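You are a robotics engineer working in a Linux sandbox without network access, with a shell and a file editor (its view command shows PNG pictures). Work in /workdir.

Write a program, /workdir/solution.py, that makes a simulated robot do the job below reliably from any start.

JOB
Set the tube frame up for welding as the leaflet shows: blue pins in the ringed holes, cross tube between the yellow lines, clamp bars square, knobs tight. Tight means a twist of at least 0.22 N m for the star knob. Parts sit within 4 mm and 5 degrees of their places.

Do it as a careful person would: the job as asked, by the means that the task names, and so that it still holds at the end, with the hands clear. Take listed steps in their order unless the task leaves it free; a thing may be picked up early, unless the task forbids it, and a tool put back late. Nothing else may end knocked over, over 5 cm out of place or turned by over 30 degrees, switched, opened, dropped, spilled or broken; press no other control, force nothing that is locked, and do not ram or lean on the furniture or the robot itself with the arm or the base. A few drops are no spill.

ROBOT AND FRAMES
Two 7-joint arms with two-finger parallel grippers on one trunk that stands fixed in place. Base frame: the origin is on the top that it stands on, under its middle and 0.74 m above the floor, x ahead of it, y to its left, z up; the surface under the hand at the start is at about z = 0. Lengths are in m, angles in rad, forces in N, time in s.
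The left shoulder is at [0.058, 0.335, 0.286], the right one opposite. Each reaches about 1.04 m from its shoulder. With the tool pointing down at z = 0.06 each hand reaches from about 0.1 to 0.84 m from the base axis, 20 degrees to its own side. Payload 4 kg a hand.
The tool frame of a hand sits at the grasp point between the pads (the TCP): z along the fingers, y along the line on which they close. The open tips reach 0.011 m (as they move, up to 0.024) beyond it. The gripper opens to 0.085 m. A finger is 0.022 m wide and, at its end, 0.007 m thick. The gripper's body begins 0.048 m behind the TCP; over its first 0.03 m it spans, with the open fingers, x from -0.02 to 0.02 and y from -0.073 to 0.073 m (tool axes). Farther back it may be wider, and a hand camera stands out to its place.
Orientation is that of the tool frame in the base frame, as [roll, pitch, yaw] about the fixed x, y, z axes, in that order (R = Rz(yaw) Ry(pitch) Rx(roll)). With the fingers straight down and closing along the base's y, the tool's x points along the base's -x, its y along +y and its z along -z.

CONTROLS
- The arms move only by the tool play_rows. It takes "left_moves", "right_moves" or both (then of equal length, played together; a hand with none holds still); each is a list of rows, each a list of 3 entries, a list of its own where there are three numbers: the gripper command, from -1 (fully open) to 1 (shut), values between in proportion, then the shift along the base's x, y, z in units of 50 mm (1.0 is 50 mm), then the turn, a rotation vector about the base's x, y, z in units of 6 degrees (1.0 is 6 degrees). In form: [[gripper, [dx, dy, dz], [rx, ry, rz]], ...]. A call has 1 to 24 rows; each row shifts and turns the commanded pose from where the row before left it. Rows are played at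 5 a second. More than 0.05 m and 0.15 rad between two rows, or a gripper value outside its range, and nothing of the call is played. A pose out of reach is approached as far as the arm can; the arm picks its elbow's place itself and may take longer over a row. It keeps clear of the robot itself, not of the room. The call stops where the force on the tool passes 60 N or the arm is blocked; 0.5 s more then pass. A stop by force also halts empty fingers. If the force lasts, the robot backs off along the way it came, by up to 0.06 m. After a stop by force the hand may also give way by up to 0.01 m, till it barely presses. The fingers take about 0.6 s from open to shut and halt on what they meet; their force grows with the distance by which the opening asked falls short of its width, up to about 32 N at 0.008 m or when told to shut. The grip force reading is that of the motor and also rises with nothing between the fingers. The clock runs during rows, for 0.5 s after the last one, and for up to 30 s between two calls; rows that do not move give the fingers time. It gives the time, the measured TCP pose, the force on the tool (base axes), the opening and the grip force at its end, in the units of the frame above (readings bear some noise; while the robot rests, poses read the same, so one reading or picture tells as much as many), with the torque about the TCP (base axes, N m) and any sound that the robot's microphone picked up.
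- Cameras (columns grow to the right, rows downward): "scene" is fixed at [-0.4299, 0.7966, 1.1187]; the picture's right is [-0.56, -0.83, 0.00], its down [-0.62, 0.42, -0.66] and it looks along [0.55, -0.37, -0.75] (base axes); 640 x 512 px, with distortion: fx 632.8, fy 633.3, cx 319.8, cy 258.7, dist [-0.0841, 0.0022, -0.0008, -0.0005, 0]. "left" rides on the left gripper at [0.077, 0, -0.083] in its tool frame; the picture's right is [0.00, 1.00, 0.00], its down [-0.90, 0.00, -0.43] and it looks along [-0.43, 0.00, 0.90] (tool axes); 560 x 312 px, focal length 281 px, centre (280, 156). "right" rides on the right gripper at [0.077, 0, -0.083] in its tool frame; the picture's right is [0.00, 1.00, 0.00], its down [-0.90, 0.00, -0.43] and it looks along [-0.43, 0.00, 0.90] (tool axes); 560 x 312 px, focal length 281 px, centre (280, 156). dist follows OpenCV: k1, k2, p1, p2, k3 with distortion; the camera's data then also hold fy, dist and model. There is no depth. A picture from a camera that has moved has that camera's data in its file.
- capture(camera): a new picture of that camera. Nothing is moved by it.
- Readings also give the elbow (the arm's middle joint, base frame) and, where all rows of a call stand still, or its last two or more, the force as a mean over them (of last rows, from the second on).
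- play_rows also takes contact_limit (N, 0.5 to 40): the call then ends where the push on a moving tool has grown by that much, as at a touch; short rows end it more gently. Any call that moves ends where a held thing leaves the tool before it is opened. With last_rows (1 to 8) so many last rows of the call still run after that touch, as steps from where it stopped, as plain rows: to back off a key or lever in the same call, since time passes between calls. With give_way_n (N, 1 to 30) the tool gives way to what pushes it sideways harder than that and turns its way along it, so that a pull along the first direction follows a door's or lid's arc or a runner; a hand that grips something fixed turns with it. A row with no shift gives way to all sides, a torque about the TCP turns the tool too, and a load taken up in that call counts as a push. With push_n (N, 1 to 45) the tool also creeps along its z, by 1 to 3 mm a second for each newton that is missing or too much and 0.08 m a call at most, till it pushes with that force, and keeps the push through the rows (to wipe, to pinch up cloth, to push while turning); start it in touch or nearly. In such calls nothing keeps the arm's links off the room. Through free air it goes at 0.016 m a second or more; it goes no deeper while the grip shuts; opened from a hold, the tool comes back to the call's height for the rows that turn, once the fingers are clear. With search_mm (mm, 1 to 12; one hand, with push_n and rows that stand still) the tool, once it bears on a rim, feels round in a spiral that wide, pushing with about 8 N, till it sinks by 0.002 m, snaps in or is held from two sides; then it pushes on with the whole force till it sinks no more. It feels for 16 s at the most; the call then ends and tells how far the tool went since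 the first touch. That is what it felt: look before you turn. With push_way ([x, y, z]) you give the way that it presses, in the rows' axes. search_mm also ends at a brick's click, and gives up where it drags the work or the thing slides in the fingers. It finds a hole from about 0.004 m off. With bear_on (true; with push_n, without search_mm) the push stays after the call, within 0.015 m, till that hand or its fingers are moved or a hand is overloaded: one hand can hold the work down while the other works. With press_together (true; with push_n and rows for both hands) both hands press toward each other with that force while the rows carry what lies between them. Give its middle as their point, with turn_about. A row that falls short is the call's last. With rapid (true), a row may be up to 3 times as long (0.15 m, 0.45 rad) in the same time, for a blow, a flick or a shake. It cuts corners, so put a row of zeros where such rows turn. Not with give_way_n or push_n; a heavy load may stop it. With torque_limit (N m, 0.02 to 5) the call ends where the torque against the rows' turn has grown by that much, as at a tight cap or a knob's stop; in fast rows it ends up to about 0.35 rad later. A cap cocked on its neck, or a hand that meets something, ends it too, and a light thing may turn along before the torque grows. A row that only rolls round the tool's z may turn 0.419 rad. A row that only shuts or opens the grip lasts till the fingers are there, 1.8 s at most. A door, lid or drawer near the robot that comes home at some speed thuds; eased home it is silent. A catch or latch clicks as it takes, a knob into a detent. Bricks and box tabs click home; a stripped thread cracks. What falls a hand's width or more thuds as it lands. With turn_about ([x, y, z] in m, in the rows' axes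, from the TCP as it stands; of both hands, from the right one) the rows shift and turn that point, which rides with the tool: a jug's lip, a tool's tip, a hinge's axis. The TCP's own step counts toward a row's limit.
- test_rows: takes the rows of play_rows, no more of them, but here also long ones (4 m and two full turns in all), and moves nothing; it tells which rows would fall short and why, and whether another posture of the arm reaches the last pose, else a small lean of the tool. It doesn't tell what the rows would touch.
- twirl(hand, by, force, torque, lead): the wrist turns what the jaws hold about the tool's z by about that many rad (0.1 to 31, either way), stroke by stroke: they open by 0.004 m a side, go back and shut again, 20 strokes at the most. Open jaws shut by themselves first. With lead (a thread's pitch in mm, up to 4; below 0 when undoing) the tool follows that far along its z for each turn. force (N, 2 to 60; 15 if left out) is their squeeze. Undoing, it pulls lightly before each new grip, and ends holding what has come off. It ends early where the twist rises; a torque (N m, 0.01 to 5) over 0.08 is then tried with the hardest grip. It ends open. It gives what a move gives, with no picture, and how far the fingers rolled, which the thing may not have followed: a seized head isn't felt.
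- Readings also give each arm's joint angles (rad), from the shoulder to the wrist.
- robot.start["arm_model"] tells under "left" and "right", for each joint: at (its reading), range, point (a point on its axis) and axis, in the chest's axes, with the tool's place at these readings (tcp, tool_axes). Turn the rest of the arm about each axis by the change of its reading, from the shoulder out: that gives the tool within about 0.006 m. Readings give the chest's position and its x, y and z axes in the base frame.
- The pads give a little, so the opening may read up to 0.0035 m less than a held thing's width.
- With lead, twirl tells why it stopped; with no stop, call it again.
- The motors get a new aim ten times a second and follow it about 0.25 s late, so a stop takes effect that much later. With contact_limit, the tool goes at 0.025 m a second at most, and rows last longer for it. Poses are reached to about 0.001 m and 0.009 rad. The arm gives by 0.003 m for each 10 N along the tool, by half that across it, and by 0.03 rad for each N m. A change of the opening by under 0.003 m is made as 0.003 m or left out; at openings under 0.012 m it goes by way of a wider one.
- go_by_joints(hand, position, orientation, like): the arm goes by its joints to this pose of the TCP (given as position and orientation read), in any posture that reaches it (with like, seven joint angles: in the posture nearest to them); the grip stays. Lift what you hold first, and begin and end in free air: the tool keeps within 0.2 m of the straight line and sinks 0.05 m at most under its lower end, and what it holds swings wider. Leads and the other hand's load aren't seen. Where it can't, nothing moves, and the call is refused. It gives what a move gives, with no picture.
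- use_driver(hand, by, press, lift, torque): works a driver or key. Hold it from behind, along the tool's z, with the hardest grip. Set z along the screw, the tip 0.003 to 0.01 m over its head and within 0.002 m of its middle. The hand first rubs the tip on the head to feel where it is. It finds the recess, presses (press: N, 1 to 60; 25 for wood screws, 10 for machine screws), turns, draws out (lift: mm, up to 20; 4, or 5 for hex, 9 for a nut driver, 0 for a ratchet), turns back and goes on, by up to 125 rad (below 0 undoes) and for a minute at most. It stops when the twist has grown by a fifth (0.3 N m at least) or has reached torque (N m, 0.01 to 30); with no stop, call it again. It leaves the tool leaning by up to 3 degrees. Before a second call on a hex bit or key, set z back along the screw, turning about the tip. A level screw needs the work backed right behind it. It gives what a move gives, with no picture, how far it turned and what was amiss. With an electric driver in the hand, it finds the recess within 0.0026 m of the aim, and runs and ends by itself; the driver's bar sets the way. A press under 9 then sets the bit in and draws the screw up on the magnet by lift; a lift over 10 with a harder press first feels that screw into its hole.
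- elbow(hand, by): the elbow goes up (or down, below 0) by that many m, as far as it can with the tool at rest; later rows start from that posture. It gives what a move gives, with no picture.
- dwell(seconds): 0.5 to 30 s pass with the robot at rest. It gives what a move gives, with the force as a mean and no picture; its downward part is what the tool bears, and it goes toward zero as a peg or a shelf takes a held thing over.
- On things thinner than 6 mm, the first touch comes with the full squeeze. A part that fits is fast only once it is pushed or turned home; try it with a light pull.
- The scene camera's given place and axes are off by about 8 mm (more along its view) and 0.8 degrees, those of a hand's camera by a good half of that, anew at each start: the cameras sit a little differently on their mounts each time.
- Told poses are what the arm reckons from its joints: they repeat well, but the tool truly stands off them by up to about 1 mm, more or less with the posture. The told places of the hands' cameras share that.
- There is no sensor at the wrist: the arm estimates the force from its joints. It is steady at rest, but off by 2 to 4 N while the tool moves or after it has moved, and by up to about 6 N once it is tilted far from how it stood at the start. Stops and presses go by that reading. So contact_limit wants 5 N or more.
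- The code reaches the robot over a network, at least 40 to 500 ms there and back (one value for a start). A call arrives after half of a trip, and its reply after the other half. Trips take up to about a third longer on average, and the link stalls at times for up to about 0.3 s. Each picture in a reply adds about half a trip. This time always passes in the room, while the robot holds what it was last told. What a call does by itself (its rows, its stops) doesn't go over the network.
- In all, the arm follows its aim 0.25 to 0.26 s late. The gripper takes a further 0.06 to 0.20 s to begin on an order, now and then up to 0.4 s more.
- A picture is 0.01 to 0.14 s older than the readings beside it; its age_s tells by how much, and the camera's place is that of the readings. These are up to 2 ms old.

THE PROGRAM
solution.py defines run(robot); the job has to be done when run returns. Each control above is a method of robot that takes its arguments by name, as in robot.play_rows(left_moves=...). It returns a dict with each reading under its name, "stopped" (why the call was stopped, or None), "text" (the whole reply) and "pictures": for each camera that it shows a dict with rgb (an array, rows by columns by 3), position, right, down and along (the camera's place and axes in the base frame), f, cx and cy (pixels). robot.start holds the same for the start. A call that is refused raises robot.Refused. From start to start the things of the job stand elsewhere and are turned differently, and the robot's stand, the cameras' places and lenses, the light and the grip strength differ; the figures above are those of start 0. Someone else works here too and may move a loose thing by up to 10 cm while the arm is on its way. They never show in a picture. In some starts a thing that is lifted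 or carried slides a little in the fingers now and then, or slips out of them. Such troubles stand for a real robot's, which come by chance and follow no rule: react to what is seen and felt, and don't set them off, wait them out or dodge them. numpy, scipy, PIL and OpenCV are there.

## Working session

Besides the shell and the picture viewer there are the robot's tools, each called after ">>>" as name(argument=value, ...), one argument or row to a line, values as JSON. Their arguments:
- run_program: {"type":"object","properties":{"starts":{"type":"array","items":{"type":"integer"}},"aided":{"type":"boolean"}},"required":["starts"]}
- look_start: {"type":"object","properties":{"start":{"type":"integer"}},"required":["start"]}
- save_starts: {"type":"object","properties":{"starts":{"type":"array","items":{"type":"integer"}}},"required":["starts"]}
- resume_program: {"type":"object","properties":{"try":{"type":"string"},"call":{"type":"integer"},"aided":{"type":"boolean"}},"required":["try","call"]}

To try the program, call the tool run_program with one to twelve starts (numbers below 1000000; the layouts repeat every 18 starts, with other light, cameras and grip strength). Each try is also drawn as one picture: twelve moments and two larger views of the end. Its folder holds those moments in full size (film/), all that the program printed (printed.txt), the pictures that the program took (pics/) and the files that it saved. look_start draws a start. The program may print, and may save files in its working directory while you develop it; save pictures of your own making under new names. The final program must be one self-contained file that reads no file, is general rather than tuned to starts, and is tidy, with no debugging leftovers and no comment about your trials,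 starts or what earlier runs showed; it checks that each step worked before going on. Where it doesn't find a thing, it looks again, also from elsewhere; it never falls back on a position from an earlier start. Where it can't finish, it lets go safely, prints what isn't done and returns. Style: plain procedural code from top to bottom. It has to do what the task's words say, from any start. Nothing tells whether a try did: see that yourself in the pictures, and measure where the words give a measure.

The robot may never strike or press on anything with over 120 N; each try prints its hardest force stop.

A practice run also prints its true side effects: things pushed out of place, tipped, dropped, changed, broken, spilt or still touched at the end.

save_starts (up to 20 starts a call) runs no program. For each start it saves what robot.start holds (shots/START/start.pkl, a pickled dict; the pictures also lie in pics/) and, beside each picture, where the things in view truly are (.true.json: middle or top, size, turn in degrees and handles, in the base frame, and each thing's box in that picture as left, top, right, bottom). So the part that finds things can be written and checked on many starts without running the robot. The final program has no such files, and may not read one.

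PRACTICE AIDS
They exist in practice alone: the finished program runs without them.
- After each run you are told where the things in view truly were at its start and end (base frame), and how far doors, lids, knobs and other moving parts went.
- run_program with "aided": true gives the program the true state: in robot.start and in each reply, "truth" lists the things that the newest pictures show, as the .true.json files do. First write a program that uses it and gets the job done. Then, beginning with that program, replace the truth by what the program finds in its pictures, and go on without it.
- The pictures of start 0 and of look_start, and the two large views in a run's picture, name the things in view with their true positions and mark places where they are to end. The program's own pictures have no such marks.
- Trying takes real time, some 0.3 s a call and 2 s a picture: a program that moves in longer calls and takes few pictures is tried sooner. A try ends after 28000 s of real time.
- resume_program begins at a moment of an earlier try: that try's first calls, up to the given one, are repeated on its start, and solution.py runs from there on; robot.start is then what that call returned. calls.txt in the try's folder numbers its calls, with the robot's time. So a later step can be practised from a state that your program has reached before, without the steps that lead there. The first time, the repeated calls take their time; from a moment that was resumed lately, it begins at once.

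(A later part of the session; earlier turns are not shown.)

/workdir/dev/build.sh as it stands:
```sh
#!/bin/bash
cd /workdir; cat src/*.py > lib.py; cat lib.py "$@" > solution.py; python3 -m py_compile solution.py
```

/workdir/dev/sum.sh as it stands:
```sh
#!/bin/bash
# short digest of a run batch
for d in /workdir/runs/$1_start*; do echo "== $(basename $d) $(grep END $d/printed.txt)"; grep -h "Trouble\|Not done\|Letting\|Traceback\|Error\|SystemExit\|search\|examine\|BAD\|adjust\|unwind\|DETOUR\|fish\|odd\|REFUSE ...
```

>>> run_program(
  starts=[126,127,128,129,130,131,132,133,134,135,136,137],
)

```text
start 126: the program ran to its end; ended at 1235 s after 661 calls; force stops 0; side effects: none; picture: runs/045_start126/film.png
truly, at the start (base frame, m): stop pin middle [0.398, -0.046, 0.025], turned -90.0 degrees; stop pin middle [0.399, -0.104, 0.025], turned -90.0 degrees; stop pin middle [0.399, -0.162, 0.025], turned -90.0 degrees; stop pin middle [0.458, -0.045, 0.025], turned -90.0 degrees; stop pin middle [0.459, -0.103, 0.025], turned -90.0 degrees; stop pin middle [0.459, -0.161, 0.025], turned -90.0 degrees; long mitred tube middle [0.312, 0.617, 0.01], turned 18.0 degrees; short mitred tube middle [0.268, 0.474, 0.01], turned -99.0 degrees; clamp bar middle [0.455, -0.232, 0.005], turned -83.0 degrees; long mitred tube middle [0.301, 0.681, 0.01], turned 14.0 degrees; short mitred tube middle [0.351, 0.477, 0.01], turned -74.0 degrees; clamp bar middle [0.454, -0.322, 0.005], turned -65.0 degrees; cross tube middle [0.41, 0.486, 0.01], turned -85.0 degrees; star knob middle [0.678, 0.051, 0.012], turned -175.0 degrees; star knob middle [0.551, -0.11, 0.012], turned 112.0 degrees; leaflet middle [0.577, 0.331, 0.133], turned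 -78.0 degrees
truly, at the end (base frame, m): stop pin middle [0.208, 0.257, 0.039], turned -55.0 degrees; stop pin middle [0.358, 0.032, 0.039], turned -79.0 degrees; stop pin middle [0.296, 0.327, 0.039], turned -32.0 degrees; stop pin middle [0.404, 0.298, 0.039], turned -56.0 degrees; stop pin middle [0.445, 0.103, 0.039], turned -75.0 degrees; stop pin middle [0.249, 0.061, 0.039], turned -55.0 degrees; long mitred tube middle [0.25, 0.164, 0.046], turned -78.0 degrees; short mitred tube middle [0.353, 0.054, 0.046], turned 12.0 degrees; clamp bar middle [0.311, 0.253, 0.061], turned -78.0 degrees; long mitred tube middle [0.403, 0.196, 0.046], turned 102.0 degrees; short mitred tube middle [0.3, 0.304, 0.046], turned -168.0 degrees; clamp bar middle [0.342, 0.106, 0.061], turned -78.0 degrees; cross tube middle [0.326, 0.179, 0.046], turned -168.0 degrees; star knob middle [0.341, 0.106, 0.078], turned -156.0 degrees; star knob middle [0.31, 0.254, 0.078], turned 135.0 degrees; punch holder middle [0.261, -0.677, 0.008], turned 12.0 degrees
Trouble: the pin slipped out of the right hand.
Trouble: the clamp bar was not gripped.
Trouble: the clamp bar slipped out of the right hand.

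start 127: the program ran to its end; ended at 1113 s after 570 calls; force stops 0; side effects: none; picture: runs/045_start127/film.png
truly, at the start (base frame, m): stop pin middle [0.394, -0.104, 0.025], turned -109.0 degrees; stop pin middle [0.375, -0.158, 0.025], turned -109.0 degrees; stop pin middle [0.355, -0.213, 0.025], turned -109.0 degrees; stop pin middle [0.45, -0.124, 0.025], turned -109.0 degrees; stop pin middle [0.431, -0.178, 0.025], turned -109.0 degrees; stop pin middle [0.412, -0.233, 0.025], turned -109.0 degrees; long mitred tube middle [0.499, 0.549, 0.01], turned -12.0 degrees; short mitred tube middle [0.387, 0.427, 0.01], turned -88.0 degrees; clamp bar middle [0.218, -0.225, 0.005], turned -76.0 degrees; long mitred tube middle [0.545, 0.653, 0.01], turned -11.0 degrees; short mitred tube middle [0.52, 0.41, 0.01], turned -83.0 degrees; clamp bar middle [0.301, -0.38, 0.005], turned -92.0 degrees; cross tube middle [0.596, 0.4, 0.01], turned -110.0 degrees; star knob middle [0.54, -0.164, 0.012], turned -94.0 degrees; star knob middle [0.554, -0.246, 0.012], turned -93.0 degrees; beech pin block middle [0.403, -0.168, 0.011], turned -109.0 degrees
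truly, at the end (base frame, m): stop pin middle [0.302, 0.258, 0.039], turned -76.0 degrees; stop pin middle [0.411, 0.287, 0.039], turned -54.0 degrees; stop pin middle [0.26, 0.063, 0.039], turned -99.0 degrees; stop pin middle [0.499, 0.216, 0.039], turned -76.0 degrees; stop pin middle [0.457, 0.021, 0.039], turned -99.0 degrees; stop pin middle [0.348, -0.007, 0.039], turned -97.0 degrees; long mitred tube middle [0.456, 0.123, 0.046], turned 78.0 degrees; short mitred tube middle [0.406, 0.264, 0.046], turned 168.0 degrees; clamp bar middle [0.394, 0.213, 0.061], turned 78.0 degrees; long mitred tube middle [0.303, 0.156, 0.046], turned -102.0 degrees; short mitred tube middle [0.352, 0.015, 0.046], turned -12.0 degrees; clamp bar middle [0.364, 0.066, 0.061], turned -102.0 degrees; cross tube middle [0.379, 0.14, 0.046], turned 168.0 degrees; star knob middle [0.364, 0.065, 0.078], turned -74.0 degrees; star knob middle [0.396, 0.212, 0.078], turned -59.0 degrees; oilstone case middle [0.227, -0.564, 0.023], turned -106.0 degrees
Trouble: the clamp bar was not gripped.

start 128: the program ran to its end; ended at 1396 s after 758 calls; force stops 0; side effects: none; picture: runs/045_start128/film.png
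truly, at the start (base frame, m): stop pin middle [0.189, 0.032, 0.025], turned -135.0 degrees; stop pin middle [0.148, -0.009, 0.025], turned -135.0 degrees; stop pin middle [0.107, -0.05, 0.025], turned -135.0 degrees; stop pin middle [0.232, -0.01, 0.025], turned -135.0 degrees; stop pin middle [0.191, -0.051, 0.025], turned -135.0 degrees; stop pin middle [0.15, -0.092, 0.025], turned -135.0 degrees; long mitred tube middle [0.747, 0.398, 0.01], turned -54.0 degrees; short mitred tube middle [0.664, 0.272, 0.01], turned -149.0 degrees; clamp bar middle [0.082, -0.159, 0.005], turned -146.0 degrees; long mitred tube middle [0.896, 0.379, 0.01], turned -33.0 degrees; short mitred tube middle [0.702, 0.216, 0.01], turned -152.0 degrees; clamp bar middle [-0.06, -0.107, 0.005], turned -143.0 degrees; cross tube middle [0.787, 0.115, 0.01], turned -165.0 degrees; star knob middle [0.254, -0.12, 0.012], turned -143.0 degrees; star knob middle [0.205, -0.236, 0.012], turned -112.0 degrees; leaflet middle [0.554, -0.072, 0.133], turned -149.0 degrees
truly, at the end (base frame, m): stop pin middle [0.285, 0.055, 0.039], turned -122.0 degrees; stop pin middle [0.383, 0.001, 0.039], turned -99.0 degrees; stop pin middle [0.548, 0.115, 0.039], turned -79.0 degrees; stop pin middle [0.434, 0.28, 0.039], turned -68.0 degrees; stop pin middle [0.269, 0.167, 0.039], turned -100.0 degrees; stop pin middle [0.532, 0.226, 0.039], turned -76.0 degrees; long mitred tube middle [0.452, 0.077, 0.046], turned 35.0 degrees; short mitred tube middle [0.512, 0.214, 0.046], turned 125.0 degrees; clamp bar middle [0.346, 0.098, 0.061], turned -146.0 degrees; long mitred tube middle [0.364, 0.205, 0.046], turned -145.0 degrees; short mitred tube middle [0.302, 0.07, 0.046], turned -55.0 degrees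; clamp bar middle [0.469, 0.184, 0.061], turned 35.0 degrees; cross tube middle [0.407, 0.141, 0.046], turned -55.0 degrees; star knob middle [0.469, 0.182, 0.078], turned -110.0 degrees; star knob middle [0.347, 0.097, 0.078], turned -80.0 degrees; welding rod pack middle [0.261, -0.386, 0.025], turned -143.0 degrees
Trouble: no way was found to move the cross tube.
Trouble: the cross tube hangs askew in the left hand.
Trouble: the clamp bar slipped out of the left hand.

start 129: the program ran to its end; ended at 1147 s after 595 calls; force stops 0; side effects: none; picture: runs/045_start129/film.png
truly, at the start (base frame, m): stop pin middle [0.391, -0.075, 0.025], turned -62.0 degrees; stop pin middle [0.418, -0.127, 0.025], turned -62.0 degrees; stop pin middle [0.445, -0.178, 0.025], turned -62.0 degrees; stop pin middle [0.444, -0.047, 0.025], turned -62.0 degrees; stop pin middle [0.471, -0.098, 0.025], turned -62.0 degrees; stop pin middle [0.498, -0.15, 0.025], turned -62.0 degrees; long mitred tube middle [0.235, 0.642, 0.01], turned 26.0 degrees; short mitred tube middle [0.329, 0.491, 0.01], turned -72.0 degrees; clamp bar middle [0.386, -0.259, 0.005], turned -82.0 degrees; long mitred tube middle [0.272, 0.735, 0.01], turned -171.0 degrees; short mitred tube middle [0.382, 0.494, 0.01], turned -81.0 degrees; clamp bar middle [0.522, -0.329, 0.005], turned -62.0 degrees; cross tube middle [0.43, 0.515, 0.01], turned -75.0 degrees; star knob middle [0.598, -0.007, 0.012], turned -112.0 degrees; star knob middle [0.592, -0.18, 0.012], turned 158.0 degrees; beech pin block middle [0.444, -0.112, 0.011], turned -62.0 degrees
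truly, at the end (base frame, m): stop pin middle [0.316, 0.332, 0.039], turned -9.0 degrees; stop pin middle [0.354, 0.034, 0.039], turned -32.0 degrees; stop pin middle [0.422, 0.295, 0.039], turned -6.0 degrees; stop pin middle [0.448, 0.097, 0.039], turned -54.0 degrees; stop pin middle [0.249, 0.071, 0.039], turned -30.0 degrees; stop pin middle [0.223, 0.269, 0.039], turned -5.0 degrees; long mitred tube middle [0.258, 0.174, 0.046], turned -83.0 degrees; short mitred tube middle [0.352, 0.057, 0.046], turned 8.0 degrees; clamp bar middle [0.345, 0.109, 0.061], turned -83.0 degrees; long mitred tube middle [0.413, 0.194, 0.046], turned 97.0 degrees; short mitred tube middle [0.319, 0.31, 0.046], turned -173.0 degrees; clamp bar middle [0.326, 0.257, 0.061], turned -83.0 degrees; cross tube middle [0.336, 0.183, 0.046], turned -173.0 degrees; star knob middle [0.325, 0.257, 0.078], turned -156.0 degrees; star knob middle [0.344, 0.109, 0.078], turned 165.0 degrees; oilstone case middle [0.428, -0.531, 0.023], turned -87.0 degrees
Trouble: the long tube hangs askew in the left hand.

start 130: the program ran to its end; ended at 1116 s after 539 calls; force stops 0; side effects: none; picture: runs/045_start130/film.png
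truly, at the start (base frame, m): stop pin middle [0.201, -0.069, 0.025], turned -164.0 degrees; stop pin middle [0.145, -0.086, 0.025], turned -164.0 degrees; stop pin middle [0.089, -0.102, 0.025], turned -164.0 degrees; stop pin middle [0.217, -0.127, 0.025], turned -164.0 degrees; stop pin middle [0.162, -0.143, 0.025], turned -164.0 degrees; stop pin middle [0.106, -0.159, 0.025], turned -164.0 degrees; long mitred tube middle [0.742, 0.316, 0.01], turned -56.0 degrees; short mitred tube middle [0.631, 0.274, 0.01], turned -167.0 degrees; clamp bar middle [0.001, -0.147, 0.005], turned -154.0 degrees; long mitred tube middle [0.806, 0.387, 0.01], turned 144.0 degrees; short mitred tube middle [0.649, 0.188, 0.01], turned -139.0 degrees; clamp bar middle [-0.08, -0.172, 0.005], turned -129.0 degrees; cross tube middle [0.707, 0.148, 0.01], turned -146.0 degrees; star knob middle [0.344, -0.199, 0.012], turned -120.0 degrees; star knob middle [0.187, -0.28, 0.012], turned -161.0 degrees; leaflet middle [0.583, -0.082, 0.133], turned -148.0 degrees
truly, at the end (base frame, m): stop pin middle [0.389, 0.249, 0.039], turned -109.0 degrees; stop pin middle [0.329, -0.028, 0.039], turned -132.0 degrees; stop pin middle [0.221, 0.142, 0.039], turned -177.0 degrees; stop pin middle [0.486, 0.192, 0.039], turned -108.0 degrees; stop pin middle [0.497, 0.08, 0.039], turned -110.0 degrees; stop pin middle [0.233, 0.029, 0.039], turned -132.0 degrees; long mitred tube middle [0.401, 0.045, 0.046], turned 33.0 degrees; short mitred tube middle [0.467, 0.18, 0.046], turned 123.0 degrees; clamp bar middle [0.296, 0.071, 0.061], turned -147.0 degrees; long mitred tube middle [0.317, 0.176, 0.046], turned -147.0 degrees; short mitred tube middle [0.25, 0.043, 0.046], turned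 -57.0 degrees; clamp bar middle [0.423, 0.151, 0.061], turned -148.0 degrees; cross tube middle [0.359, 0.111, 0.046], turned -58.0 degrees; star knob middle [0.422, 0.15, 0.078], turned -89.0 degrees; star knob middle [0.295, 0.07, 0.078], turned -150.0 degrees; welding rod pack middle [0.194, -0.41, 0.025], turned -145.0 degrees

start 131: the program ran to its end; ended at 1251 s after 613 calls; force stops 0; side effects: none; picture: runs/045_start131/film.png
truly, at the start (base frame, m): stop pin middle [0.284, -0.126, 0.025], turned -116.0 degrees; stop pin middle [0.259, -0.178, 0.025], turned -116.0 degrees; stop pin middle [0.234, -0.231, 0.025], turned -116.0 degrees; stop pin middle [0.338, -0.152, 0.025], turned -116.0 degrees; stop pin middle [0.313, -0.205, 0.025], turned -116.0 degrees; stop pin middle [0.288, -0.257, 0.025], turned -116.0 degrees; long mitred tube middle [0.602, 0.482, 0.01], turned -29.0 degrees; short mitred tube middle [0.512, 0.393, 0.01], turned -118.0 degrees; clamp bar middle [0.117, -0.25, 0.005], turned -120.0 degrees; long mitred tube middle [0.638, 0.54, 0.01], turned -28.0 degrees; short mitred tube middle [0.598, 0.336, 0.01], turned -111.0 degrees; clamp bar middle [0.103, -0.164, 0.005], turned -107.0 degrees; cross tube middle [0.641, 0.285, 0.01], turned -123.0 degrees; star knob middle [0.488, -0.183, 0.012], turned -148.0 degrees; star knob middle [0.348, -0.311, 0.012], turned -116.0 degrees; leaflet middle [0.675, 0.06, 0.133], turned -116.0 degrees
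truly, at the end (base frame, m): stop pin middle [0.407, -0.012, 0.039], turned -103.0 degrees; stop pin middle [0.448, 0.255, 0.039], turned -58.0 degrees; stop pin middle [0.336, 0.263, 0.039], turned -58.0 degrees; stop pin middle [0.508, 0.161, 0.039], turned -82.0 degrees; stop pin middle [0.234, 0.091, 0.039], turned -103.0 degrees; stop pin middle [0.295, -0.004, 0.039], turned -101.0 degrees; long mitred tube middle [0.304, 0.165, 0.046], turned -121.0 degrees; short mitred tube middle [0.437, 0.235, 0.046], turned 149.0 degrees; clamp bar middle [0.334, 0.061, 0.061], turned -121.0 degrees; long mitred tube middle [0.438, 0.086, 0.046], turned 59.0 degrees; short mitred tube middle [0.306, 0.016, 0.046], turned -31.0 degrees; clamp bar middle [0.409, 0.19, 0.061], turned -121.0 degrees; cross tube middle [0.371, 0.125, 0.046], turned 149.0 degrees; star knob middle [0.408, 0.189, 0.078], turned -134.0 degrees; star knob middle [0.333, 0.06, 0.078], turned -111.0 degrees; welding rod pack middle [0.459, -0.414, 0.025], turned -119.0 degrees
Trouble: the fingers met something beside the long tube.
Trouble: the long tube hangs askew in the left hand.

start 132: the program ran to its end; ended at 1257 s after 574 calls; force stops 0; side effects: none; picture: runs/045_start132/film.png
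truly, at the start (base frame, m): stop pin middle [0.152, -0.048, 0.025], turned -136.0 degrees; stop pin middle [0.11, -0.089, 0.025], turned -136.0 degrees; stop pin middle [0.068, -0.129, 0.025], turned -136.0 degrees; stop pin middle [0.194, -0.092, 0.025], turned -136.0 degrees; stop pin middle [0.152, -0.132, 0.025], turned -136.0 degrees; stop pin middle [0.11, -0.172, 0.025], turned -136.0 degrees; long mitred tube middle [0.569, 0.463, 0.01], turned -46.0 degrees; short mitred tube middle [0.548, 0.282, 0.01], turned -158.0 degrees; clamp bar middle [-0.025, -0.161, 0.005], turned -120.0 degrees; long mitred tube middle [0.72, 0.428, 0.01], turned -56.0 degrees; short mitred tube middle [0.628, 0.265, 0.01], turned -136.0 degrees; clamp bar middle [-0.117, -0.189, 0.005], turned -149.0 degrees; cross tube middle [0.639, 0.206, 0.01], turned -148.0 degrees; star knob middle [0.245, -0.204, 0.012], turned -103.0 degrees; star knob middle [0.191, -0.329, 0.012], turned -112.0 degrees; leaflet middle [0.578, -0.09, 0.133], turned -137.0 degrees
truly, at the end (base frame, m): stop pin middle [0.185, 0.096, 0.039], turned -115.0 degrees; stop pin middle [0.328, 0.235, 0.039], turned -71.0 degrees; stop pin middle [0.219, -0.011, 0.039], turned -114.0 degrees; stop pin middle [0.468, 0.092, 0.039], turned -92.0 degrees; stop pin middle [0.325, -0.048, 0.039], turned -116.0 degrees; stop pin middle [0.434, 0.199, 0.039], turned -70.0 degrees; long mitred tube middle [0.381, 0.039, 0.046], turned 44.0 degrees; short mitred tube middle [0.418, 0.183, 0.046], turned 135.0 degrees; clamp bar middle [0.273, 0.042, 0.061], turned -136.0 degrees; long mitred tube middle [0.272, 0.15, 0.046], turned -136.0 degrees; short mitred tube middle [0.236, 0.004, 0.046], turned -46.0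 degrees; clamp bar middle [0.38, 0.147, 0.061], turned 44.0 degrees; cross tube middle [0.327, 0.094, 0.046], turned 134.0 degrees; star knob middle [0.38, 0.145, 0.078], turned -84.0 degrees; star knob middle [0.272, 0.04, 0.078], turned -115.0 degrees; welding rod pack middle [0.27, -0.45, 0.025], turned -134.0 degrees
Trouble: the long tube hangs askew in the left hand.

start 133: the program ran to its end; ended at 1182 s after 593 calls; force stops 0; side effects: none; picture: runs/045_start133/film.png
truly, at the start (base frame, m): stop pin middle [0.17, -0.058, 0.025], turned -131.0 degrees; stop pin middle [0.132, -0.102, 0.025], turned -131.0 degrees; stop pin middle [0.094, -0.146, 0.025], turned -131.0 degrees; stop pin middle [0.216, -0.098, 0.025], turned -131.0 degrees; stop pin middle [0.178, -0.142, 0.025], turned -131.0 degrees; stop pin middle [0.14, -0.185, 0.025], turned -131.0 degrees; long mitred tube middle [0.663, 0.402, 0.01], turned -50.0 degrees; short mitred tube middle [0.562, 0.318, 0.01], turned -165.0 degrees; clamp bar middle [0.02, -0.189, 0.005], turned -132.0 degrees; long mitred tube middle [0.749, 0.425, 0.01], turned -58.0 degrees; short mitred tube middle [0.607, 0.232, 0.01], turned -149.0 degrees; clamp bar middle [-0.074, -0.229, 0.005], turned -167.0 degrees; cross tube middle [0.688, 0.202, 0.01], turned -153.0 degrees; star knob middle [0.298, -0.262, 0.012], turned -132.0 degrees; star knob middle [0.196, -0.313, 0.012], turned -149.0 degrees; leaflet middle [0.524, -0.111, 0.133], turned -133.0 degrees
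truly, at the end (base frame, m): stop pin middle [0.189, 0.128, 0.039], turned -110.0 degrees; stop pin middle [0.444, 0.217, 0.039], turned -66.0 degrees; stop pin middle [0.217, 0.019, 0.039], turned -112.0 degrees; stop pin middle [0.471, 0.108, 0.039], turned -84.0 degrees; stop pin middle [0.34, 0.26, 0.039], turned -61.0 degrees; stop pin middle [0.321, -0.023, 0.039], turned -111.0 degrees; long mitred tube middle [0.381, 0.059, 0.046], turned 41.0 degrees; short mitred tube middle [0.426, 0.203, 0.046], turned 131.0 degrees; clamp bar middle [0.274, 0.069, 0.061], turned -139.0 degrees; long mitred tube middle [0.278, 0.177, 0.046], turned -139.0 degrees; short mitred tube middle [0.233, 0.035, 0.046], turned -49.0 degrees; clamp bar middle [0.387, 0.169, 0.061], turned 41.0 degrees; cross tube middle [0.33, 0.119, 0.046], turned -49.0 degrees; star knob middle [0.386, 0.166, 0.078], turned -101.0 degrees; star knob middle [0.272, 0.068, 0.078], turned -143.0 degrees; welding rod pack middle [0.244, -0.422, 0.025], turned -137.0 degrees

start 134: the program ran to its end; ended at 1244 s after 659 calls; force stops 0; side effects: none; picture: runs/045_start134/film.png
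truly, at the start (base frame, m): stop pin middle [0.206, -0.024, 0.025], turned -143.0 degrees; stop pin middle [0.159, -0.058, 0.025], turned -143.0 degrees; stop pin middle [0.242, -0.072, 0.025], turned -143.0 degrees; stop pin middle [0.195, -0.107, 0.025], turned -143.0 degrees; long mitred tube middle [0.666, 0.439, 0.01], turned -40.0 degrees; short mitred tube middle [0.548, 0.379, 0.01], turned 65.0 degrees; clamp bar middle [0.048, -0.173, 0.005], turned -135.0 degrees; long mitred tube middle [0.751, 0.445, 0.01], turned -37.0 degrees; short mitred tube middle [0.62, 0.309, 0.01], turned -109.0 degrees; clamp bar middle [-0.053, -0.201, 0.005], turned -134.0 degrees; cross tube middle [0.727, 0.232, 0.01], turned -167.0 degrees; star knob middle [0.264, -0.16, 0.012], turned -139.0 degrees; star knob middle [0.403, -0.229, 0.012], turned -142.0 degrees; leaflet middle [0.595, -0.057, 0.133], turned -135.0 degrees; beech pin block middle [0.177, -0.083, 0.011], turned -143.0 degrees
truly, at the end (base frame, m): stop pin middle [0.278, 0.021, 0.039], turned -142.0 degrees; stop pin middle [0.236, 0.125, 0.039], turned -120.0 degrees; stop pin middle [0.369, 0.274, 0.039], turned -75.0 degrees; stop pin middle [0.386, -0.009, 0.039], turned -120.0 degrees; stop pin middle [0.519, 0.14, 0.039], turned -96.0 degrees; stop pin middle [0.478, 0.245, 0.039], turned -75.0 degrees; long mitred tube middle [0.436, 0.081, 0.046], turned 48.0 degrees; short mitred tube middle [0.293, 0.037, 0.046], turned -41.0 degrees; clamp bar middle [0.327, 0.077, 0.061], turned -132.0 degrees; long mitred tube middle [0.319, 0.184, 0.046], turned -132.0 degrees; short mitred tube middle [0.463, 0.229, 0.046], turned 138.0 degrees; clamp bar middle [0.428, 0.188, 0.061], turned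 48.0 degrees; cross tube middle [0.378, 0.132, 0.046], turned 139.0 degrees; star knob middle [0.427, 0.188, 0.078], turned -110.0 degrees; star knob middle [0.327, 0.076, 0.078], turned -146.0 degrees; welding rod pack middle [0.36, -0.414, 0.025], turned -130.0 degrees

start 135: the program ran to its end; ended at 1090 s after 541 calls; force stops 0; side effects: none; picture: runs/045_start135/film.png
truly, at the start (base frame, m): stop pin middle [0.362, -0.144, 0.025], turned -100.0 degrees; stop pin middle [0.352, -0.201, 0.025], turned -100.0 degrees; stop pin middle [0.342, -0.258, 0.025], turned -100.0 degrees; stop pin middle [0.421, -0.155, 0.025], turned -100.0 degrees; stop pin middle [0.411, -0.212, 0.025], turned -100.0 degrees; stop pin middle [0.401, -0.269, 0.025], turned -100.0 degrees; long mitred tube middle [0.458, 0.52, 0.01], turned -5.0 degrees; short mitred tube middle [0.429, 0.396, 0.01], turned -85.0 degrees; clamp bar middle [0.197, -0.216, 0.005], turned -100.0 degrees; long mitred tube middle [0.294, 0.62, 0.01], turned -22.0 degrees; short mitred tube middle [0.497, 0.379, 0.01], turned -95.0 degrees; clamp bar middle [0.215, -0.358, 0.005], turned -127.0 degrees; cross tube middle [0.627, 0.373, 0.01], turned -67.0 degrees; star knob middle [0.486, -0.152, 0.012], turned -177.0 degrees; star knob middle [0.54, -0.327, 0.012], turned -157.0 degrees; welding wire pack middle [0.688, 0.602, 0.025], turned -100.0 degrees
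truly, at the end (base frame, m): stop pin middle [0.368, 0.257, 0.039], turned -60.0 degrees; stop pin middle [0.448, 0.0, 0.039], turned -82.0 degrees; stop pin middle [0.343, -0.042, 0.039], turned -61.0 degrees; stop pin middle [0.247, 0.017, 0.039], turned -61.0 degrees; stop pin middle [0.464, 0.198, 0.039], turned -61.0 degrees; stop pin middle [0.264, 0.215, 0.039], turned -39.0 degrees; long mitred tube middle [0.434, 0.101, 0.046], turned 85.0 degrees; short mitred tube middle [0.366, 0.235, 0.046], turned 175.0 degrees; clamp bar middle [0.362, 0.182, 0.061], turned -95.0 degrees; long mitred tube middle [0.278, 0.114, 0.046], turned -95.0 degrees; short mitred tube middle [0.345, -0.02, 0.046], turned -5.0 degrees; clamp bar middle [0.35, 0.034, 0.061], turned -95.0 degrees; cross tube middle [0.355, 0.108, 0.046], turned 175.0 degrees; star knob middle [0.348, 0.033, 0.078], turned -166.0 degrees; star knob middle [0.362, 0.181, 0.078], turned -114.0 degrees; oilstone case middle [0.295, -0.61, 0.023], turned -99.0 degrees

start 136: the program ran to its end; ended at 1336 s after 653 calls; force stops 0; side effects: none; picture: runs/045_start136/film.png
truly, at the start (base frame, m): stop pin middle [0.351, -0.19, 0.025], turned -108.0 degrees; stop pin middle [0.333, -0.245, 0.025], turned -108.0 degrees; stop pin middle [0.315, -0.301, 0.025], turned -108.0 degrees; stop pin middle [0.408, -0.209, 0.025], turned -108.0 degrees; stop pin middle [0.39, -0.264, 0.025], turned -108.0 degrees; stop pin middle [0.372, -0.319, 0.025], turned -108.0 degrees; long mitred tube middle [0.47, 0.44, 0.01], turned -11.0 degrees; short mitred tube middle [0.391, 0.312, 0.01], turned -81.0 degrees; clamp bar middle [0.329, -0.407, 0.005], turned -89.0 degrees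; long mitred tube middle [0.507, 0.511, 0.01], turned -6.0 degrees; short mitred tube middle [0.505, 0.304, 0.01], turned -102.0 degrees; clamp bar middle [0.33, -0.479, 0.005], turned -104.0 degrees; cross tube middle [0.634, 0.281, 0.01], turned -79.0 degrees; star knob middle [0.524, -0.297, 0.012], turned -93.0 degrees; star knob middle [0.49, -0.385, 0.012], turned -107.0 degrees; leaflet middle [0.656, -0.029, 0.133], turned -101.0 degrees
truly, at the end (base frame, m): stop pin middle [0.412, 0.175, 0.039], turned -75.0 degrees; stop pin middle [0.303, 0.148, 0.039], turned -48.0 degrees; stop pin middle [0.259, -0.047, 0.039], turned -119.0 degrees; stop pin middle [0.499, 0.104, 0.039], turned -73.0 degrees; stop pin middle [0.455, -0.091, 0.039], turned -95.0 degrees; stop pin middle [0.346, -0.118, 0.039], turned -118.0 degrees; long mitred tube middle [0.303, 0.046, 0.046], turned -103.0 degrees; short mitred tube middle [0.407, 0.154, 0.046], turned 167.0 degrees; clamp bar middle [0.362, -0.044, 0.061], turned -102.0 degrees; long mitred tube middle [0.455, 0.011, 0.046], turned 77.0 degrees; short mitred tube middle [0.351, -0.095, 0.046], turned -13.0 degrees; clamp bar middle [0.396, 0.103, 0.061], turned -103.0 degrees; cross tube middle [0.379, 0.029, 0.046], turned 167.0 degrees; star knob middle [0.396, 0.101, 0.078], turned -62.0 degrees; star knob middle [0.362, -0.046, 0.078], turned -80.0 degrees; oilstone case middle [0.218, -0.673, 0.023], turned -107.0 degrees
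Trouble: the long tube slipped out of the left hand.

start 137: the program ran to its end; ended at 1194 s after 610 calls; force stops 0; side effects: none; picture: runs/045_start137/film.png
truly, at the start (base frame, m): stop pin middle [0.385, -0.074, 0.025], turned -79.0 degrees; stop pin middle [0.396, -0.131, 0.025], turned -79.0 degrees; stop pin middle [0.407, -0.188, 0.025], turned -79.0 degrees; stop pin middle [0.444, -0.063, 0.025], turned -79.0 degrees; stop pin middle [0.455, -0.12, 0.025], turned -79.0 degrees; stop pin middle [0.466, -0.176, 0.025], turned -79.0 degrees; long mitred tube middle [0.439, 0.596, 0.01], turned 8.0 degrees; short mitred tube middle [0.309, 0.454, 0.01], turned 120.0 degrees; clamp bar middle [0.289, -0.285, 0.005], turned -95.0 degrees; long mitred tube middle [0.263, 0.636, 0.01], turned -169.0 degrees; short mitred tube middle [0.401, 0.464, 0.01], turned -92.0 degrees; clamp bar middle [0.468, -0.343, 0.005], turned -71.0 degrees; cross tube middle [0.455, 0.48, 0.01], turned -85.0 degrees; star knob middle [0.578, -0.072, 0.012], turned -82.0 degrees; star knob middle [0.608, -0.155, 0.012], turned -111.0 degrees; beech pin block middle [0.426, -0.125, 0.011], turned -79.0 degrees
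truly, at the end (base frame, m): stop pin middle [0.359, 0.004, 0.039], turned -72.0 degrees; stop pin middle [0.324, 0.302, 0.039], turned -27.0 degrees; stop pin middle [0.429, 0.265, 0.039], turned -27.0 degrees; stop pin middle [0.453, 0.067, 0.039], turned -72.0 degrees; stop pin middle [0.254, 0.043, 0.039], turned -50.0 degrees; stop pin middle [0.23, 0.241, 0.039], turned -27.0 degrees; long mitred tube middle [0.264, 0.144, 0.046], turned -83.0 degrees; short mitred tube middle [0.358, 0.027, 0.046], turned 7.0 degrees; clamp bar middle [0.351, 0.079, 0.061], turned -83.0 degrees; long mitred tube middle [0.419, 0.162, 0.046], turned 97.0 degrees; short mitred tube middle [0.326, 0.28, 0.046], turned -173.0 degrees; clamp bar middle [0.334, 0.229, 0.061], turned -83.0 degrees; cross tube middle [0.341, 0.154, 0.046], turned -173.0 degrees; star knob middle [0.351, 0.078, 0.078], turned -75.0 degrees; star knob middle [0.333, 0.227, 0.078], turned -69.0 degrees; oilstone case middle [0.428, -0.561, 0.023], turned -87.0 degrees
Trouble: the knob was not gripped.
```

```bash
cd /workdir && cp solution.py good/solution_045.py; ls runs/045_start128; ls runs/045_start129/pics | grep png | tr '\n' ' ' | cut -c1-1500
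```

```text
calls.txt
film
film.png
pics
printed.txt
solution.py
000_left.png 000_right.png 000_scene.png 006_right.png 010_right.png 013_right.png 016_right.png 020_right.png 024_right.png 030_right.png 033_right.png 038_right.png 042_right.png 046_right.png 049_right.png 058_left.png 061_left.png 064_left.png 068_left.png 073_left.png 078_left.png 084_left.png 089_left.png 093_left.png 097_left.png 104_left.png 114_left.png 123_left.png 127_left.png 142_left.png 155_left.png 163_right.png 175_right.png 182_right.png 188_right.png 198_right.png 209_right.png 216_right.png 226_right.png 235_right.png 241_right.png 251_right.png 262_right.png 273_left.png 284_left.png 288_left.png 302_left.png 309_left.png 313_left.png 329_left.png 337_left.png 340_left.png 344_left.png 354_left.png 360_left.png 368_left.png 372_left.png 383_right.png 393_right.png 396_right.png 401_right.png 410_right.png 413_right.png 423_left.png 429_left.png 432_left.png 440_left.png 446_left.png 452_left.png 455_left.png 468_left.png 472_left.png 479_left.png 482_left.png 491_left.png 494_left.png 499_left.png 502_left.png 506_left.png 516_right.png 524_right.png 529_right.png 540_right.png 544_right.png 550_right.png 553_right.png 560_right.png 563_right.png 567_right.png 571_right.png 576_right.png 583_right.png 596_right.png 612_right.png 618_right.png 626_right.png 641_right.png 644_right.png 647_right.png 
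```

View /workdir/runs/045_start128/film.png

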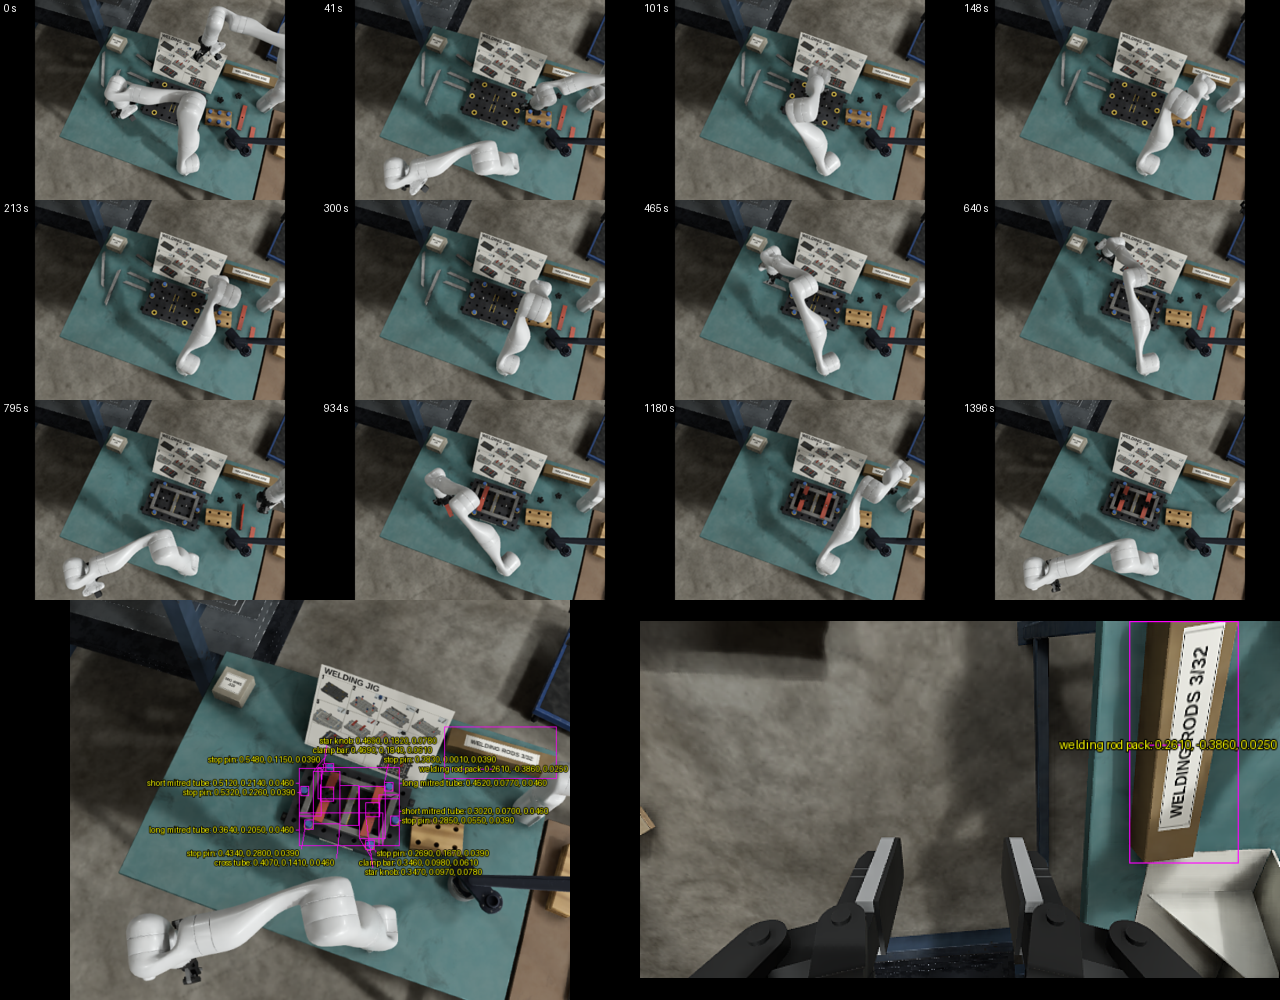

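```bash
cd /workdir && dev/build.sh dev/log.py
```

```text
(no output)
```

>>> run_program(
  starts=[127,128,129,132],
  aided=true,
)

```text
start 127: the program ran to its end; ended at 1132 s after 578 calls; force stops 0; side effects: none; picture: runs/046_start127/film.png
truly, at the start (base frame, m): stop pin middle [0.394, -0.104, 0.025], turned -109.0 degrees; stop pin middle [0.375, -0.158, 0.025], turned -109.0 degrees; stop pin middle [0.355, -0.213, 0.025], turned -109.0 degrees; stop pin middle [0.45, -0.124, 0.025], turned -109.0 degrees; stop pin middle [0.431, -0.178, 0.025], turned -109.0 degrees; stop pin middle [0.412, -0.233, 0.025], turned -109.0 degrees; long mitred tube middle [0.499, 0.549, 0.01], turned -12.0 degrees; short mitred tube middle [0.387, 0.427, 0.01], turned -88.0 degrees; clamp bar middle [0.218, -0.225, 0.005], turned -76.0 degrees; long mitred tube middle [0.545, 0.653, 0.01], turned -11.0 degrees; short mitred tube middle [0.52, 0.41, 0.01], turned -83.0 degrees; clamp bar middle [0.301, -0.38, 0.005], turned -92.0 degrees; cross tube middle [0.596, 0.4, 0.01], turned -110.0 degrees; star knob middle [0.54, -0.164, 0.012], turned -94.0 degrees; star knob middle [0.554, -0.246, 0.012], turned -93.0 degrees; beech pin block middle [0.403, -0.168, 0.011], turned -109.0 degrees
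truly, at the end (base frame, m): stop pin middle [0.303, 0.259, 0.039], turned -72.0 degrees; stop pin middle [0.411, 0.287, 0.039], turned -50.0 degrees; stop pin middle [0.26, 0.064, 0.039], turned -91.0 degrees; stop pin middle [0.499, 0.217, 0.039], turned -76.0 degrees; stop pin middle [0.456, 0.021, 0.039], turned -99.0 degrees; stop pin middle [0.348, -0.007, 0.039], turned -99.0 degrees; long mitred tube middle [0.455, 0.123, 0.046], turned 78.0 degrees; short mitred tube middle [0.406, 0.265, 0.046], turned 168.0 degrees; clamp bar middle [0.395, 0.213, 0.061], turned -102.0 degrees; long mitred tube middle [0.303, 0.157, 0.046], turned -102.0 degrees; short mitred tube middle [0.353, 0.015, 0.046], turned -12.0 degrees; clamp bar middle [0.364, 0.067, 0.061], turned -102.0 degrees; cross tube middle [0.379, 0.14, 0.046], turned 168.0 degrees; star knob middle [0.363, 0.066, 0.078], turned -141.0 degrees; star knob middle [0.396, 0.212, 0.078], turned -65.0 degrees; oilstone case middle [0.227, -0.564, 0.023], turned -106.0 degrees

start 128: the program ran to its end; ended at 1192 s after 613 calls; force stops 0; side effects: none; picture: runs/046_start128/film.png
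truly, at the start (base frame, m): stop pin middle [0.189, 0.032, 0.025], turned -135.0 degrees; stop pin middle [0.148, -0.009, 0.025], turned -135.0 degrees; stop pin middle [0.107, -0.05, 0.025], turned -135.0 degrees; stop pin middle [0.232, -0.01, 0.025], turned -135.0 degrees; stop pin middle [0.191, -0.051, 0.025], turned -135.0 degrees; stop pin middle [0.15, -0.092, 0.025], turned -135.0 degrees; long mitred tube middle [0.747, 0.398, 0.01], turned -54.0 degrees; short mitred tube middle [0.664, 0.272, 0.01], turned -149.0 degrees; clamp bar middle [0.082, -0.159, 0.005], turned -146.0 degrees; long mitred tube middle [0.896, 0.379, 0.01], turned -33.0 degrees; short mitred tube middle [0.702, 0.216, 0.01], turned -152.0 degrees; clamp bar middle [-0.06, -0.107, 0.005], turned -143.0 degrees; cross tube middle [0.787, 0.115, 0.01], turned -165.0 degrees; star knob middle [0.254, -0.12, 0.012], turned -143.0 degrees; star knob middle [0.205, -0.236, 0.012], turned -112.0 degrees; leaflet middle [0.554, -0.072, 0.133], turned -149.0 degrees
truly, at the end (base frame, m): stop pin middle [0.284, 0.056, 0.039], turned -123.0 degrees; stop pin middle [0.383, 0.001, 0.039], turned -101.0 degrees; stop pin middle [0.548, 0.115, 0.039], turned -68.0 degrees; stop pin middle [0.434, 0.281, 0.039], turned -69.0 degrees; stop pin middle [0.269, 0.166, 0.039], turned -100.0 degrees; stop pin middle [0.532, 0.226, 0.039], turned -78.0 degrees; long mitred tube middle [0.453, 0.077, 0.046], turned 35.0 degrees; short mitred tube middle [0.512, 0.213, 0.046], turned 125.0 degrees; clamp bar middle [0.47, 0.184, 0.061], turned -145.0 degrees; long mitred tube middle [0.363, 0.205, 0.046], turned -145.0 degrees; short mitred tube middle [0.302, 0.069, 0.046], turned -55.0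 degrees; clamp bar middle [0.346, 0.098, 0.061], turned -145.0 degrees; cross tube middle [0.407, 0.141, 0.046], turned -55.0 degrees; star knob middle [0.469, 0.182, 0.078], turned -114.0 degrees; star knob middle [0.346, 0.097, 0.078], turned -109.0 degrees; welding rod pack middle [0.261, -0.386, 0.025], turned -143.0 degrees

start 129: the program ran to its end; ended at 1107 s after 586 calls; force stops 0; side effects: none; picture: runs/046_start129/film.png
truly, at the start (base frame, m): stop pin middle [0.391, -0.075, 0.025], turned -62.0 degrees; stop pin middle [0.418, -0.127, 0.025], turned -62.0 degrees; stop pin middle [0.445, -0.178, 0.025], turned -62.0 degrees; stop pin middle [0.444, -0.047, 0.025], turned -62.0 degrees; stop pin middle [0.471, -0.098, 0.025], turned -62.0 degrees; stop pin middle [0.498, -0.15, 0.025], turned -62.0 degrees; long mitred tube middle [0.235, 0.642, 0.01], turned 26.0 degrees; short mitred tube middle [0.329, 0.491, 0.01], turned -72.0 degrees; clamp bar middle [0.386, -0.259, 0.005], turned -82.0 degrees; long mitred tube middle [0.272, 0.735, 0.01], turned -171.0 degrees; short mitred tube middle [0.382, 0.494, 0.01], turned -81.0 degrees; clamp bar middle [0.522, -0.329, 0.005], turned -62.0 degrees; cross tube middle [0.43, 0.515, 0.01], turned -75.0 degrees; star knob middle [0.598, -0.007, 0.012], turned -112.0 degrees; star knob middle [0.592, -0.18, 0.012], turned 158.0 degrees; beech pin block middle [0.444, -0.112, 0.011], turned -62.0 degrees
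truly, at the end (base frame, m): stop pin middle [0.316, 0.332, 0.039], turned -9.0 degrees; stop pin middle [0.354, 0.034, 0.039], turned -32.0 degrees; stop pin middle [0.422, 0.295, 0.039], turned -10.0 degrees; stop pin middle [0.448, 0.097, 0.039], turned -53.0 degrees; stop pin middle [0.249, 0.071, 0.039], turned -31.0 degrees; stop pin middle [0.223, 0.27, 0.039], turned -6.0 degrees; long mitred tube middle [0.258, 0.174, 0.046], turned -83.0 degrees; short mitred tube middle [0.319, 0.31, 0.046], turned -173.0 degrees; clamp bar middle [0.346, 0.109, 0.061], turned -83.0 degrees; long mitred tube middle [0.413, 0.193, 0.046], turned 98.0 degrees; short mitred tube middle [0.352, 0.057, 0.046], turned 7.0 degrees; clamp bar middle [0.326, 0.257, 0.061], turned -83.0 degrees; cross tube middle [0.336, 0.183, 0.046], turned -173.0 degrees; star knob middle [0.326, 0.256, 0.078], turned -98.0 degrees; star knob middle [0.344, 0.109, 0.078], turned 166.0 degrees; oilstone case middle [0.428, -0.531, 0.023], turned -87.0 degrees

start 132: the program ran to its end; ended at 1256 s after 568 calls; force stops 0; side effects: none; picture: runs/046_start132/film.png
truly, at the start (base frame, m): stop pin middle [0.152, -0.048, 0.025], turned -136.0 degrees; stop pin middle [0.11, -0.089, 0.025], turned -136.0 degrees; stop pin middle [0.068, -0.129, 0.025], turned -136.0 degrees; stop pin middle [0.194, -0.092, 0.025], turned -136.0 degrees; stop pin middle [0.152, -0.132, 0.025], turned -136.0 degrees; stop pin middle [0.11, -0.172, 0.025], turned -136.0 degrees; long mitred tube middle [0.569, 0.463, 0.01], turned -46.0 degrees; short mitred tube middle [0.548, 0.282, 0.01], turned -158.0 degrees; clamp bar middle [-0.025, -0.161, 0.005], turned -120.0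 degrees; long mitred tube middle [0.72, 0.428, 0.01], turned -56.0 degrees; short mitred tube middle [0.628, 0.265, 0.01], turned -136.0 degrees; clamp bar middle [-0.117, -0.189, 0.005], turned -149.0 degrees; cross tube middle [0.639, 0.206, 0.01], turned -148.0 degrees; star knob middle [0.245, -0.204, 0.012], turned -103.0 degrees; star knob middle [0.191, -0.329, 0.012], turned -112.0 degrees; leaflet middle [0.578, -0.09, 0.133], turned -137.0 degrees
truly, at the end (base frame, m): stop pin middle [0.185, 0.096, 0.039], turned -115.0 degrees; stop pin middle [0.328, 0.236, 0.039], turned -70.0 degrees; stop pin middle [0.219, -0.011, 0.039], turned -114.0 degrees; stop pin middle [0.468, 0.092, 0.039], turned -92.0 degrees; stop pin middle [0.325, -0.048, 0.039], turned -114.0 degrees; stop pin middle [0.434, 0.198, 0.039], turned -69.0 degrees; long mitred tube middle [0.381, 0.039, 0.046], turned 44.0 degrees; short mitred tube middle [0.418, 0.182, 0.046], turned 134.0 degrees; clamp bar middle [0.273, 0.042, 0.061], turned -135.0 degrees; long mitred tube middle [0.273, 0.15, 0.046], turned -136.0 degrees; short mitred tube middle [0.235, 0.005, 0.046], turned -46.0 degrees; clamp bar middle [0.38, 0.146, 0.061], turned 44.0 degrees; cross tube middle [0.327, 0.094, 0.046], turned 134.0 degrees; star knob middle [0.38, 0.145, 0.078], turned -88.0 degrees; star knob middle [0.272, 0.04, 0.078], turned -115.0 degrees; welding rod pack middle [0.27, -0.45, 0.025], turned -134.0 degrees
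```

```bash
cd /workdir && cp good/solution_045.py solution.py; dev/sum.sh 046 150 16; grep -H "lifted" runs/046*/printed.txt | sed 's/runs.046_start//; s/.printed.txt//; s/ at .*err/ err/; s/ yaw.*//' | grep -v "q1.00\|q0.9"
```

```text
== 046_start127 [578 1132s p93] END cpu 20
[258 335s p45]   check BAD [1.1 0.6 0.1 6.8] long tube at [0.4543 0.1248 0.0461] yaw -102.5 up 1.000 q1.00 s0.98 sure
[258 335s p45]   adjust
[312 403s p53]   check BAD [1.7 0.5 0.2 0.5] long tube at [0.3023 0.1545 0.0462] yaw 77.9 up 1.000 q1.00 s0.97 sure
[312 403s p53]   adjust
Trouble: the short tube slipped out of the left hand.
[383 501s p61] search short tube
[419 546s p67] examine cross tube at [0.5954 0.4006 0.0079] yaw 69.9 up 1.000 q1.00 s1.00
== 046_start128 [613 1192s p99] END cpu 25
[0 0s p0] unwind left
[114 174s p23] examine pin at [ 0.1895 -0.0519  0.033 ] yaw -0.0 up 1.000 q0.88 s1.00
[264 359s p43] search long tube
[333 451s p57] examine short tube at [0.7011 0.2179 0.01  ] yaw 28.4 up 1.000 q0.88 s1.00
[342 463s p59] examine short tube at [0.6627 0.2731 0.01  ] yaw 31.1 up 1.000 q0.86 s1.00
[430 575s p73] examine clamp bar at [-0.0604 -0.1083  0.005 ] yaw -53.3 up 1.000 q0.75 s0.98
[441 596s p75] examine clamp bar at [ 0.0815 -0.1607  0.005 ] yaw -55.7 up 1.000 q0.74 s1.00
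[527 720s p87] examine knob at [ 0.2538 -0.12    0.012 ] yaw 0.2 up 1.000 q0.87 s1.00
== 046_start129 [586 1107s p96] END cpu 23
[255 323s p45]   check BAD [1.  0.1 0.1 3.3] long tube at [0.4125 0.1949 0.0461] yaw -82.3 up 1.000 q1.00 s0.95 sure
[255 323s p45]   adjust
Trouble: the short tube hangs askew in the left hand.
[327 410s p56] examine short tube at [0.3819 0.495  0.0097] yaw 99.3 up 1.000 q0.00 s0.00
[501 628s p84] examine knob at [ 0.5993 -0.0059  0.012 ] yaw 32.5 up 1.000 q0.86 s1.00
== 046_start132 [568 1256s p88] END cpu 20
Trouble: the long tube hangs askew in the left hand.
[251 397s p43] examine long tube at [0.5708 0.4628 0.01  ] yaw 133.6 up 1.000 q0.00 s0.00
[399 616s p66] examine clamp bar at [-0.0242 -0.1616  0.005 ] yaw 149.6 up 1.000 q0.85 s1.00
127:[244 314s p42]   lifted q0.75 s0.25 long tube err [-0.6  0.7  0.3] mm tilt 0
127:[356 466s p58]   lifted q0.75 s0.38 short tube err [-0.  -0.6  0.1] mm tilt 0
127:[404 526s p65]   lifted q0.84 s0.46 short tube err [-0.3  0.2 -0. ] mm tilt 0
128:[289 389s p49]   lifted q0.53 s0.19 long tube err [-1.5  1.1 -0.1] mm tilt 0
128:[315 425s p54]   lifted q0.66 s0.86 long tube err [-2.1  1.5  0.1] mm tilt 0
128:[365 492s p63]   lifted q0.69 s0.45 short tube err [-1.8  0.6 -0.3] mm tilt 0
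128:[417 558s p71]   lifted q0.58 s0.51 cross tube err [-2.1  0.4  0.2] mm tilt 0
129:[239 301s p42]   lifted q0.80 s0.22 long tube err [-0.3  0.8 -0.3] mm tilt 0
129:[284 357s p50]   lifted q0.63 s0.31 long tube err [-0.   0.2 -0.6] mm tilt 0
129:[315 397s p55]   lifted q0.47 s0.79 short tube err [ 0.5  0.5 -0.2] mm tilt 0
129:[397 501s p67]   lifted q0.56 s0.51 short tube err [ 0.3  0.4 -0.1] mm tilt 0
129:[422 533s p71]   lifted q0.86 s0.78 cross tube err [-0.4  0.3  0.2] mm tilt 0
129:[460 577s p78]   lifted q0.89 s0.65 clamp bar err [0.6 0.1 0.3] mm tilt 0
132:[241 383s p42]   lifted q0.48 s0.19 long tube err [ 1.3 -0.6 -0.2] mm tilt 0
132:[304 480s p51]   lifted q0.72 s0.33 long tube err [ 0.8 -1.   0.1] mm tilt 0
132:[335 525s p56]   lifted q0.81 s0.34 short tube err [ 0.1 -0.   0.1] mm tilt 0
132:[388 600s p64]   lifted q0.87 s0.54 cross tube err [0.  0.1 0.2] mm tilt 0
```

```bash
cd /workdir && grep -n "MOVE cross\|MOVE clamp\|survey leaf" runs/046_start128/printed.txt | cut -c1-220; ls runs/046_start128 | tr '\n' ' '; ls runs/045_start128/pics | grep png | tr '\n' ' ' | sed 's/.png//g' | cut -c500-1500; echo;  ls runs/045_start127/pics | grep png | tr '\n' ' ' | sed 's/.png//g' | cut -c500-1500
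```

```text
7:[114 174s p23] survey leaflet [ 0.5543 -0.0735 -2.5934  0.21    0.0965  0.167   0.      1.732 ]
101:[401 540s p69] MOVE cross tube (0, 0) left cost 0.90 pick [ 0.7614  0.1105  0.0295  0.2667  0.2    -0.    ] put [0.4205 0.1223 0.0655 2.1749 0.2    0.    ] play 0.016 direct cpu 0.1
115:[461 625s p79] MOVE clamp bar [-0.075  0.   ] left cost 0.63 pick [ 0.0818 -0.1585  0.0254  2.1716  0.      0.    ] put [ 0.4688  0.1842  0.0814  2.1749 -0.      0.    ] play 0.016 direct cpu 0.2
122:[488 659s p83] MOVE clamp bar [0.075 0.   ] right cost 2.15 pick [-0.0322 -0.1427  0.0272 -0.9284  0.2    -0.    ] put [ 0.3722  0.0597  0.0832 -0.9671  0.2    -0.    ] play 0.016 direct cpu 0.3
calls.txt film film.png joints.txt keys.txt pics printed.txt solution.py state_114.pkl state_125.pkl state_150.pkl state_172.pkl state_191.pkl state_212.pkl state_238.pkl state_264.pkl state_276.pkl state_305.pkl state_333.pkl state_342.pkl state_350.pkl state_376.pkl state_401.pkl state_430.pkl state_441.pkl state_452.pkl state_461.pkl state_488.pkl state_527.pkl state_536.pkl state_545.pkl state_575.pkl  336_left 340_left 348_left 354_left 360_left 367_left 370_left 375_left 384_left 387_left 390_left 396_left 400_left 405_left 410_left 421_left 424_left 435_left 440_left 448_left 451_left 460_left 469_right 472_right 482_right 487_right 490_right 496_right 506_left 514_left 518_left 532_left 537_left 547_left 560_left 569_left 574_left 578_left 581_left 584_left 588_left 601_left 605_left 609_left 612_left 615_left 621_left 641_right 650_right 663_right 672_right 683_left 690_left 696_left 705_left 711_left 715_left 726_left 729_left 739_left 742_left 745_left 748_left 755_left 764_left 780_left 785_left 793_left 805_left 809_left 813_left 

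 336_left 339_left 351_right 362_right 366_right 377_left 385_left 388_left 401_left 405_left 411_left 414_left 424_left 428_left 436_left 439_left 452_left 455_left 458_left 462_left 476_left 481_left 491_left 500_left 505_left 516_left 526_right 534_right 537_right 545_right 548_right 551_right 558_right 570_right 582_right 589_right 601_right 615_right 618_right 621_right 
```

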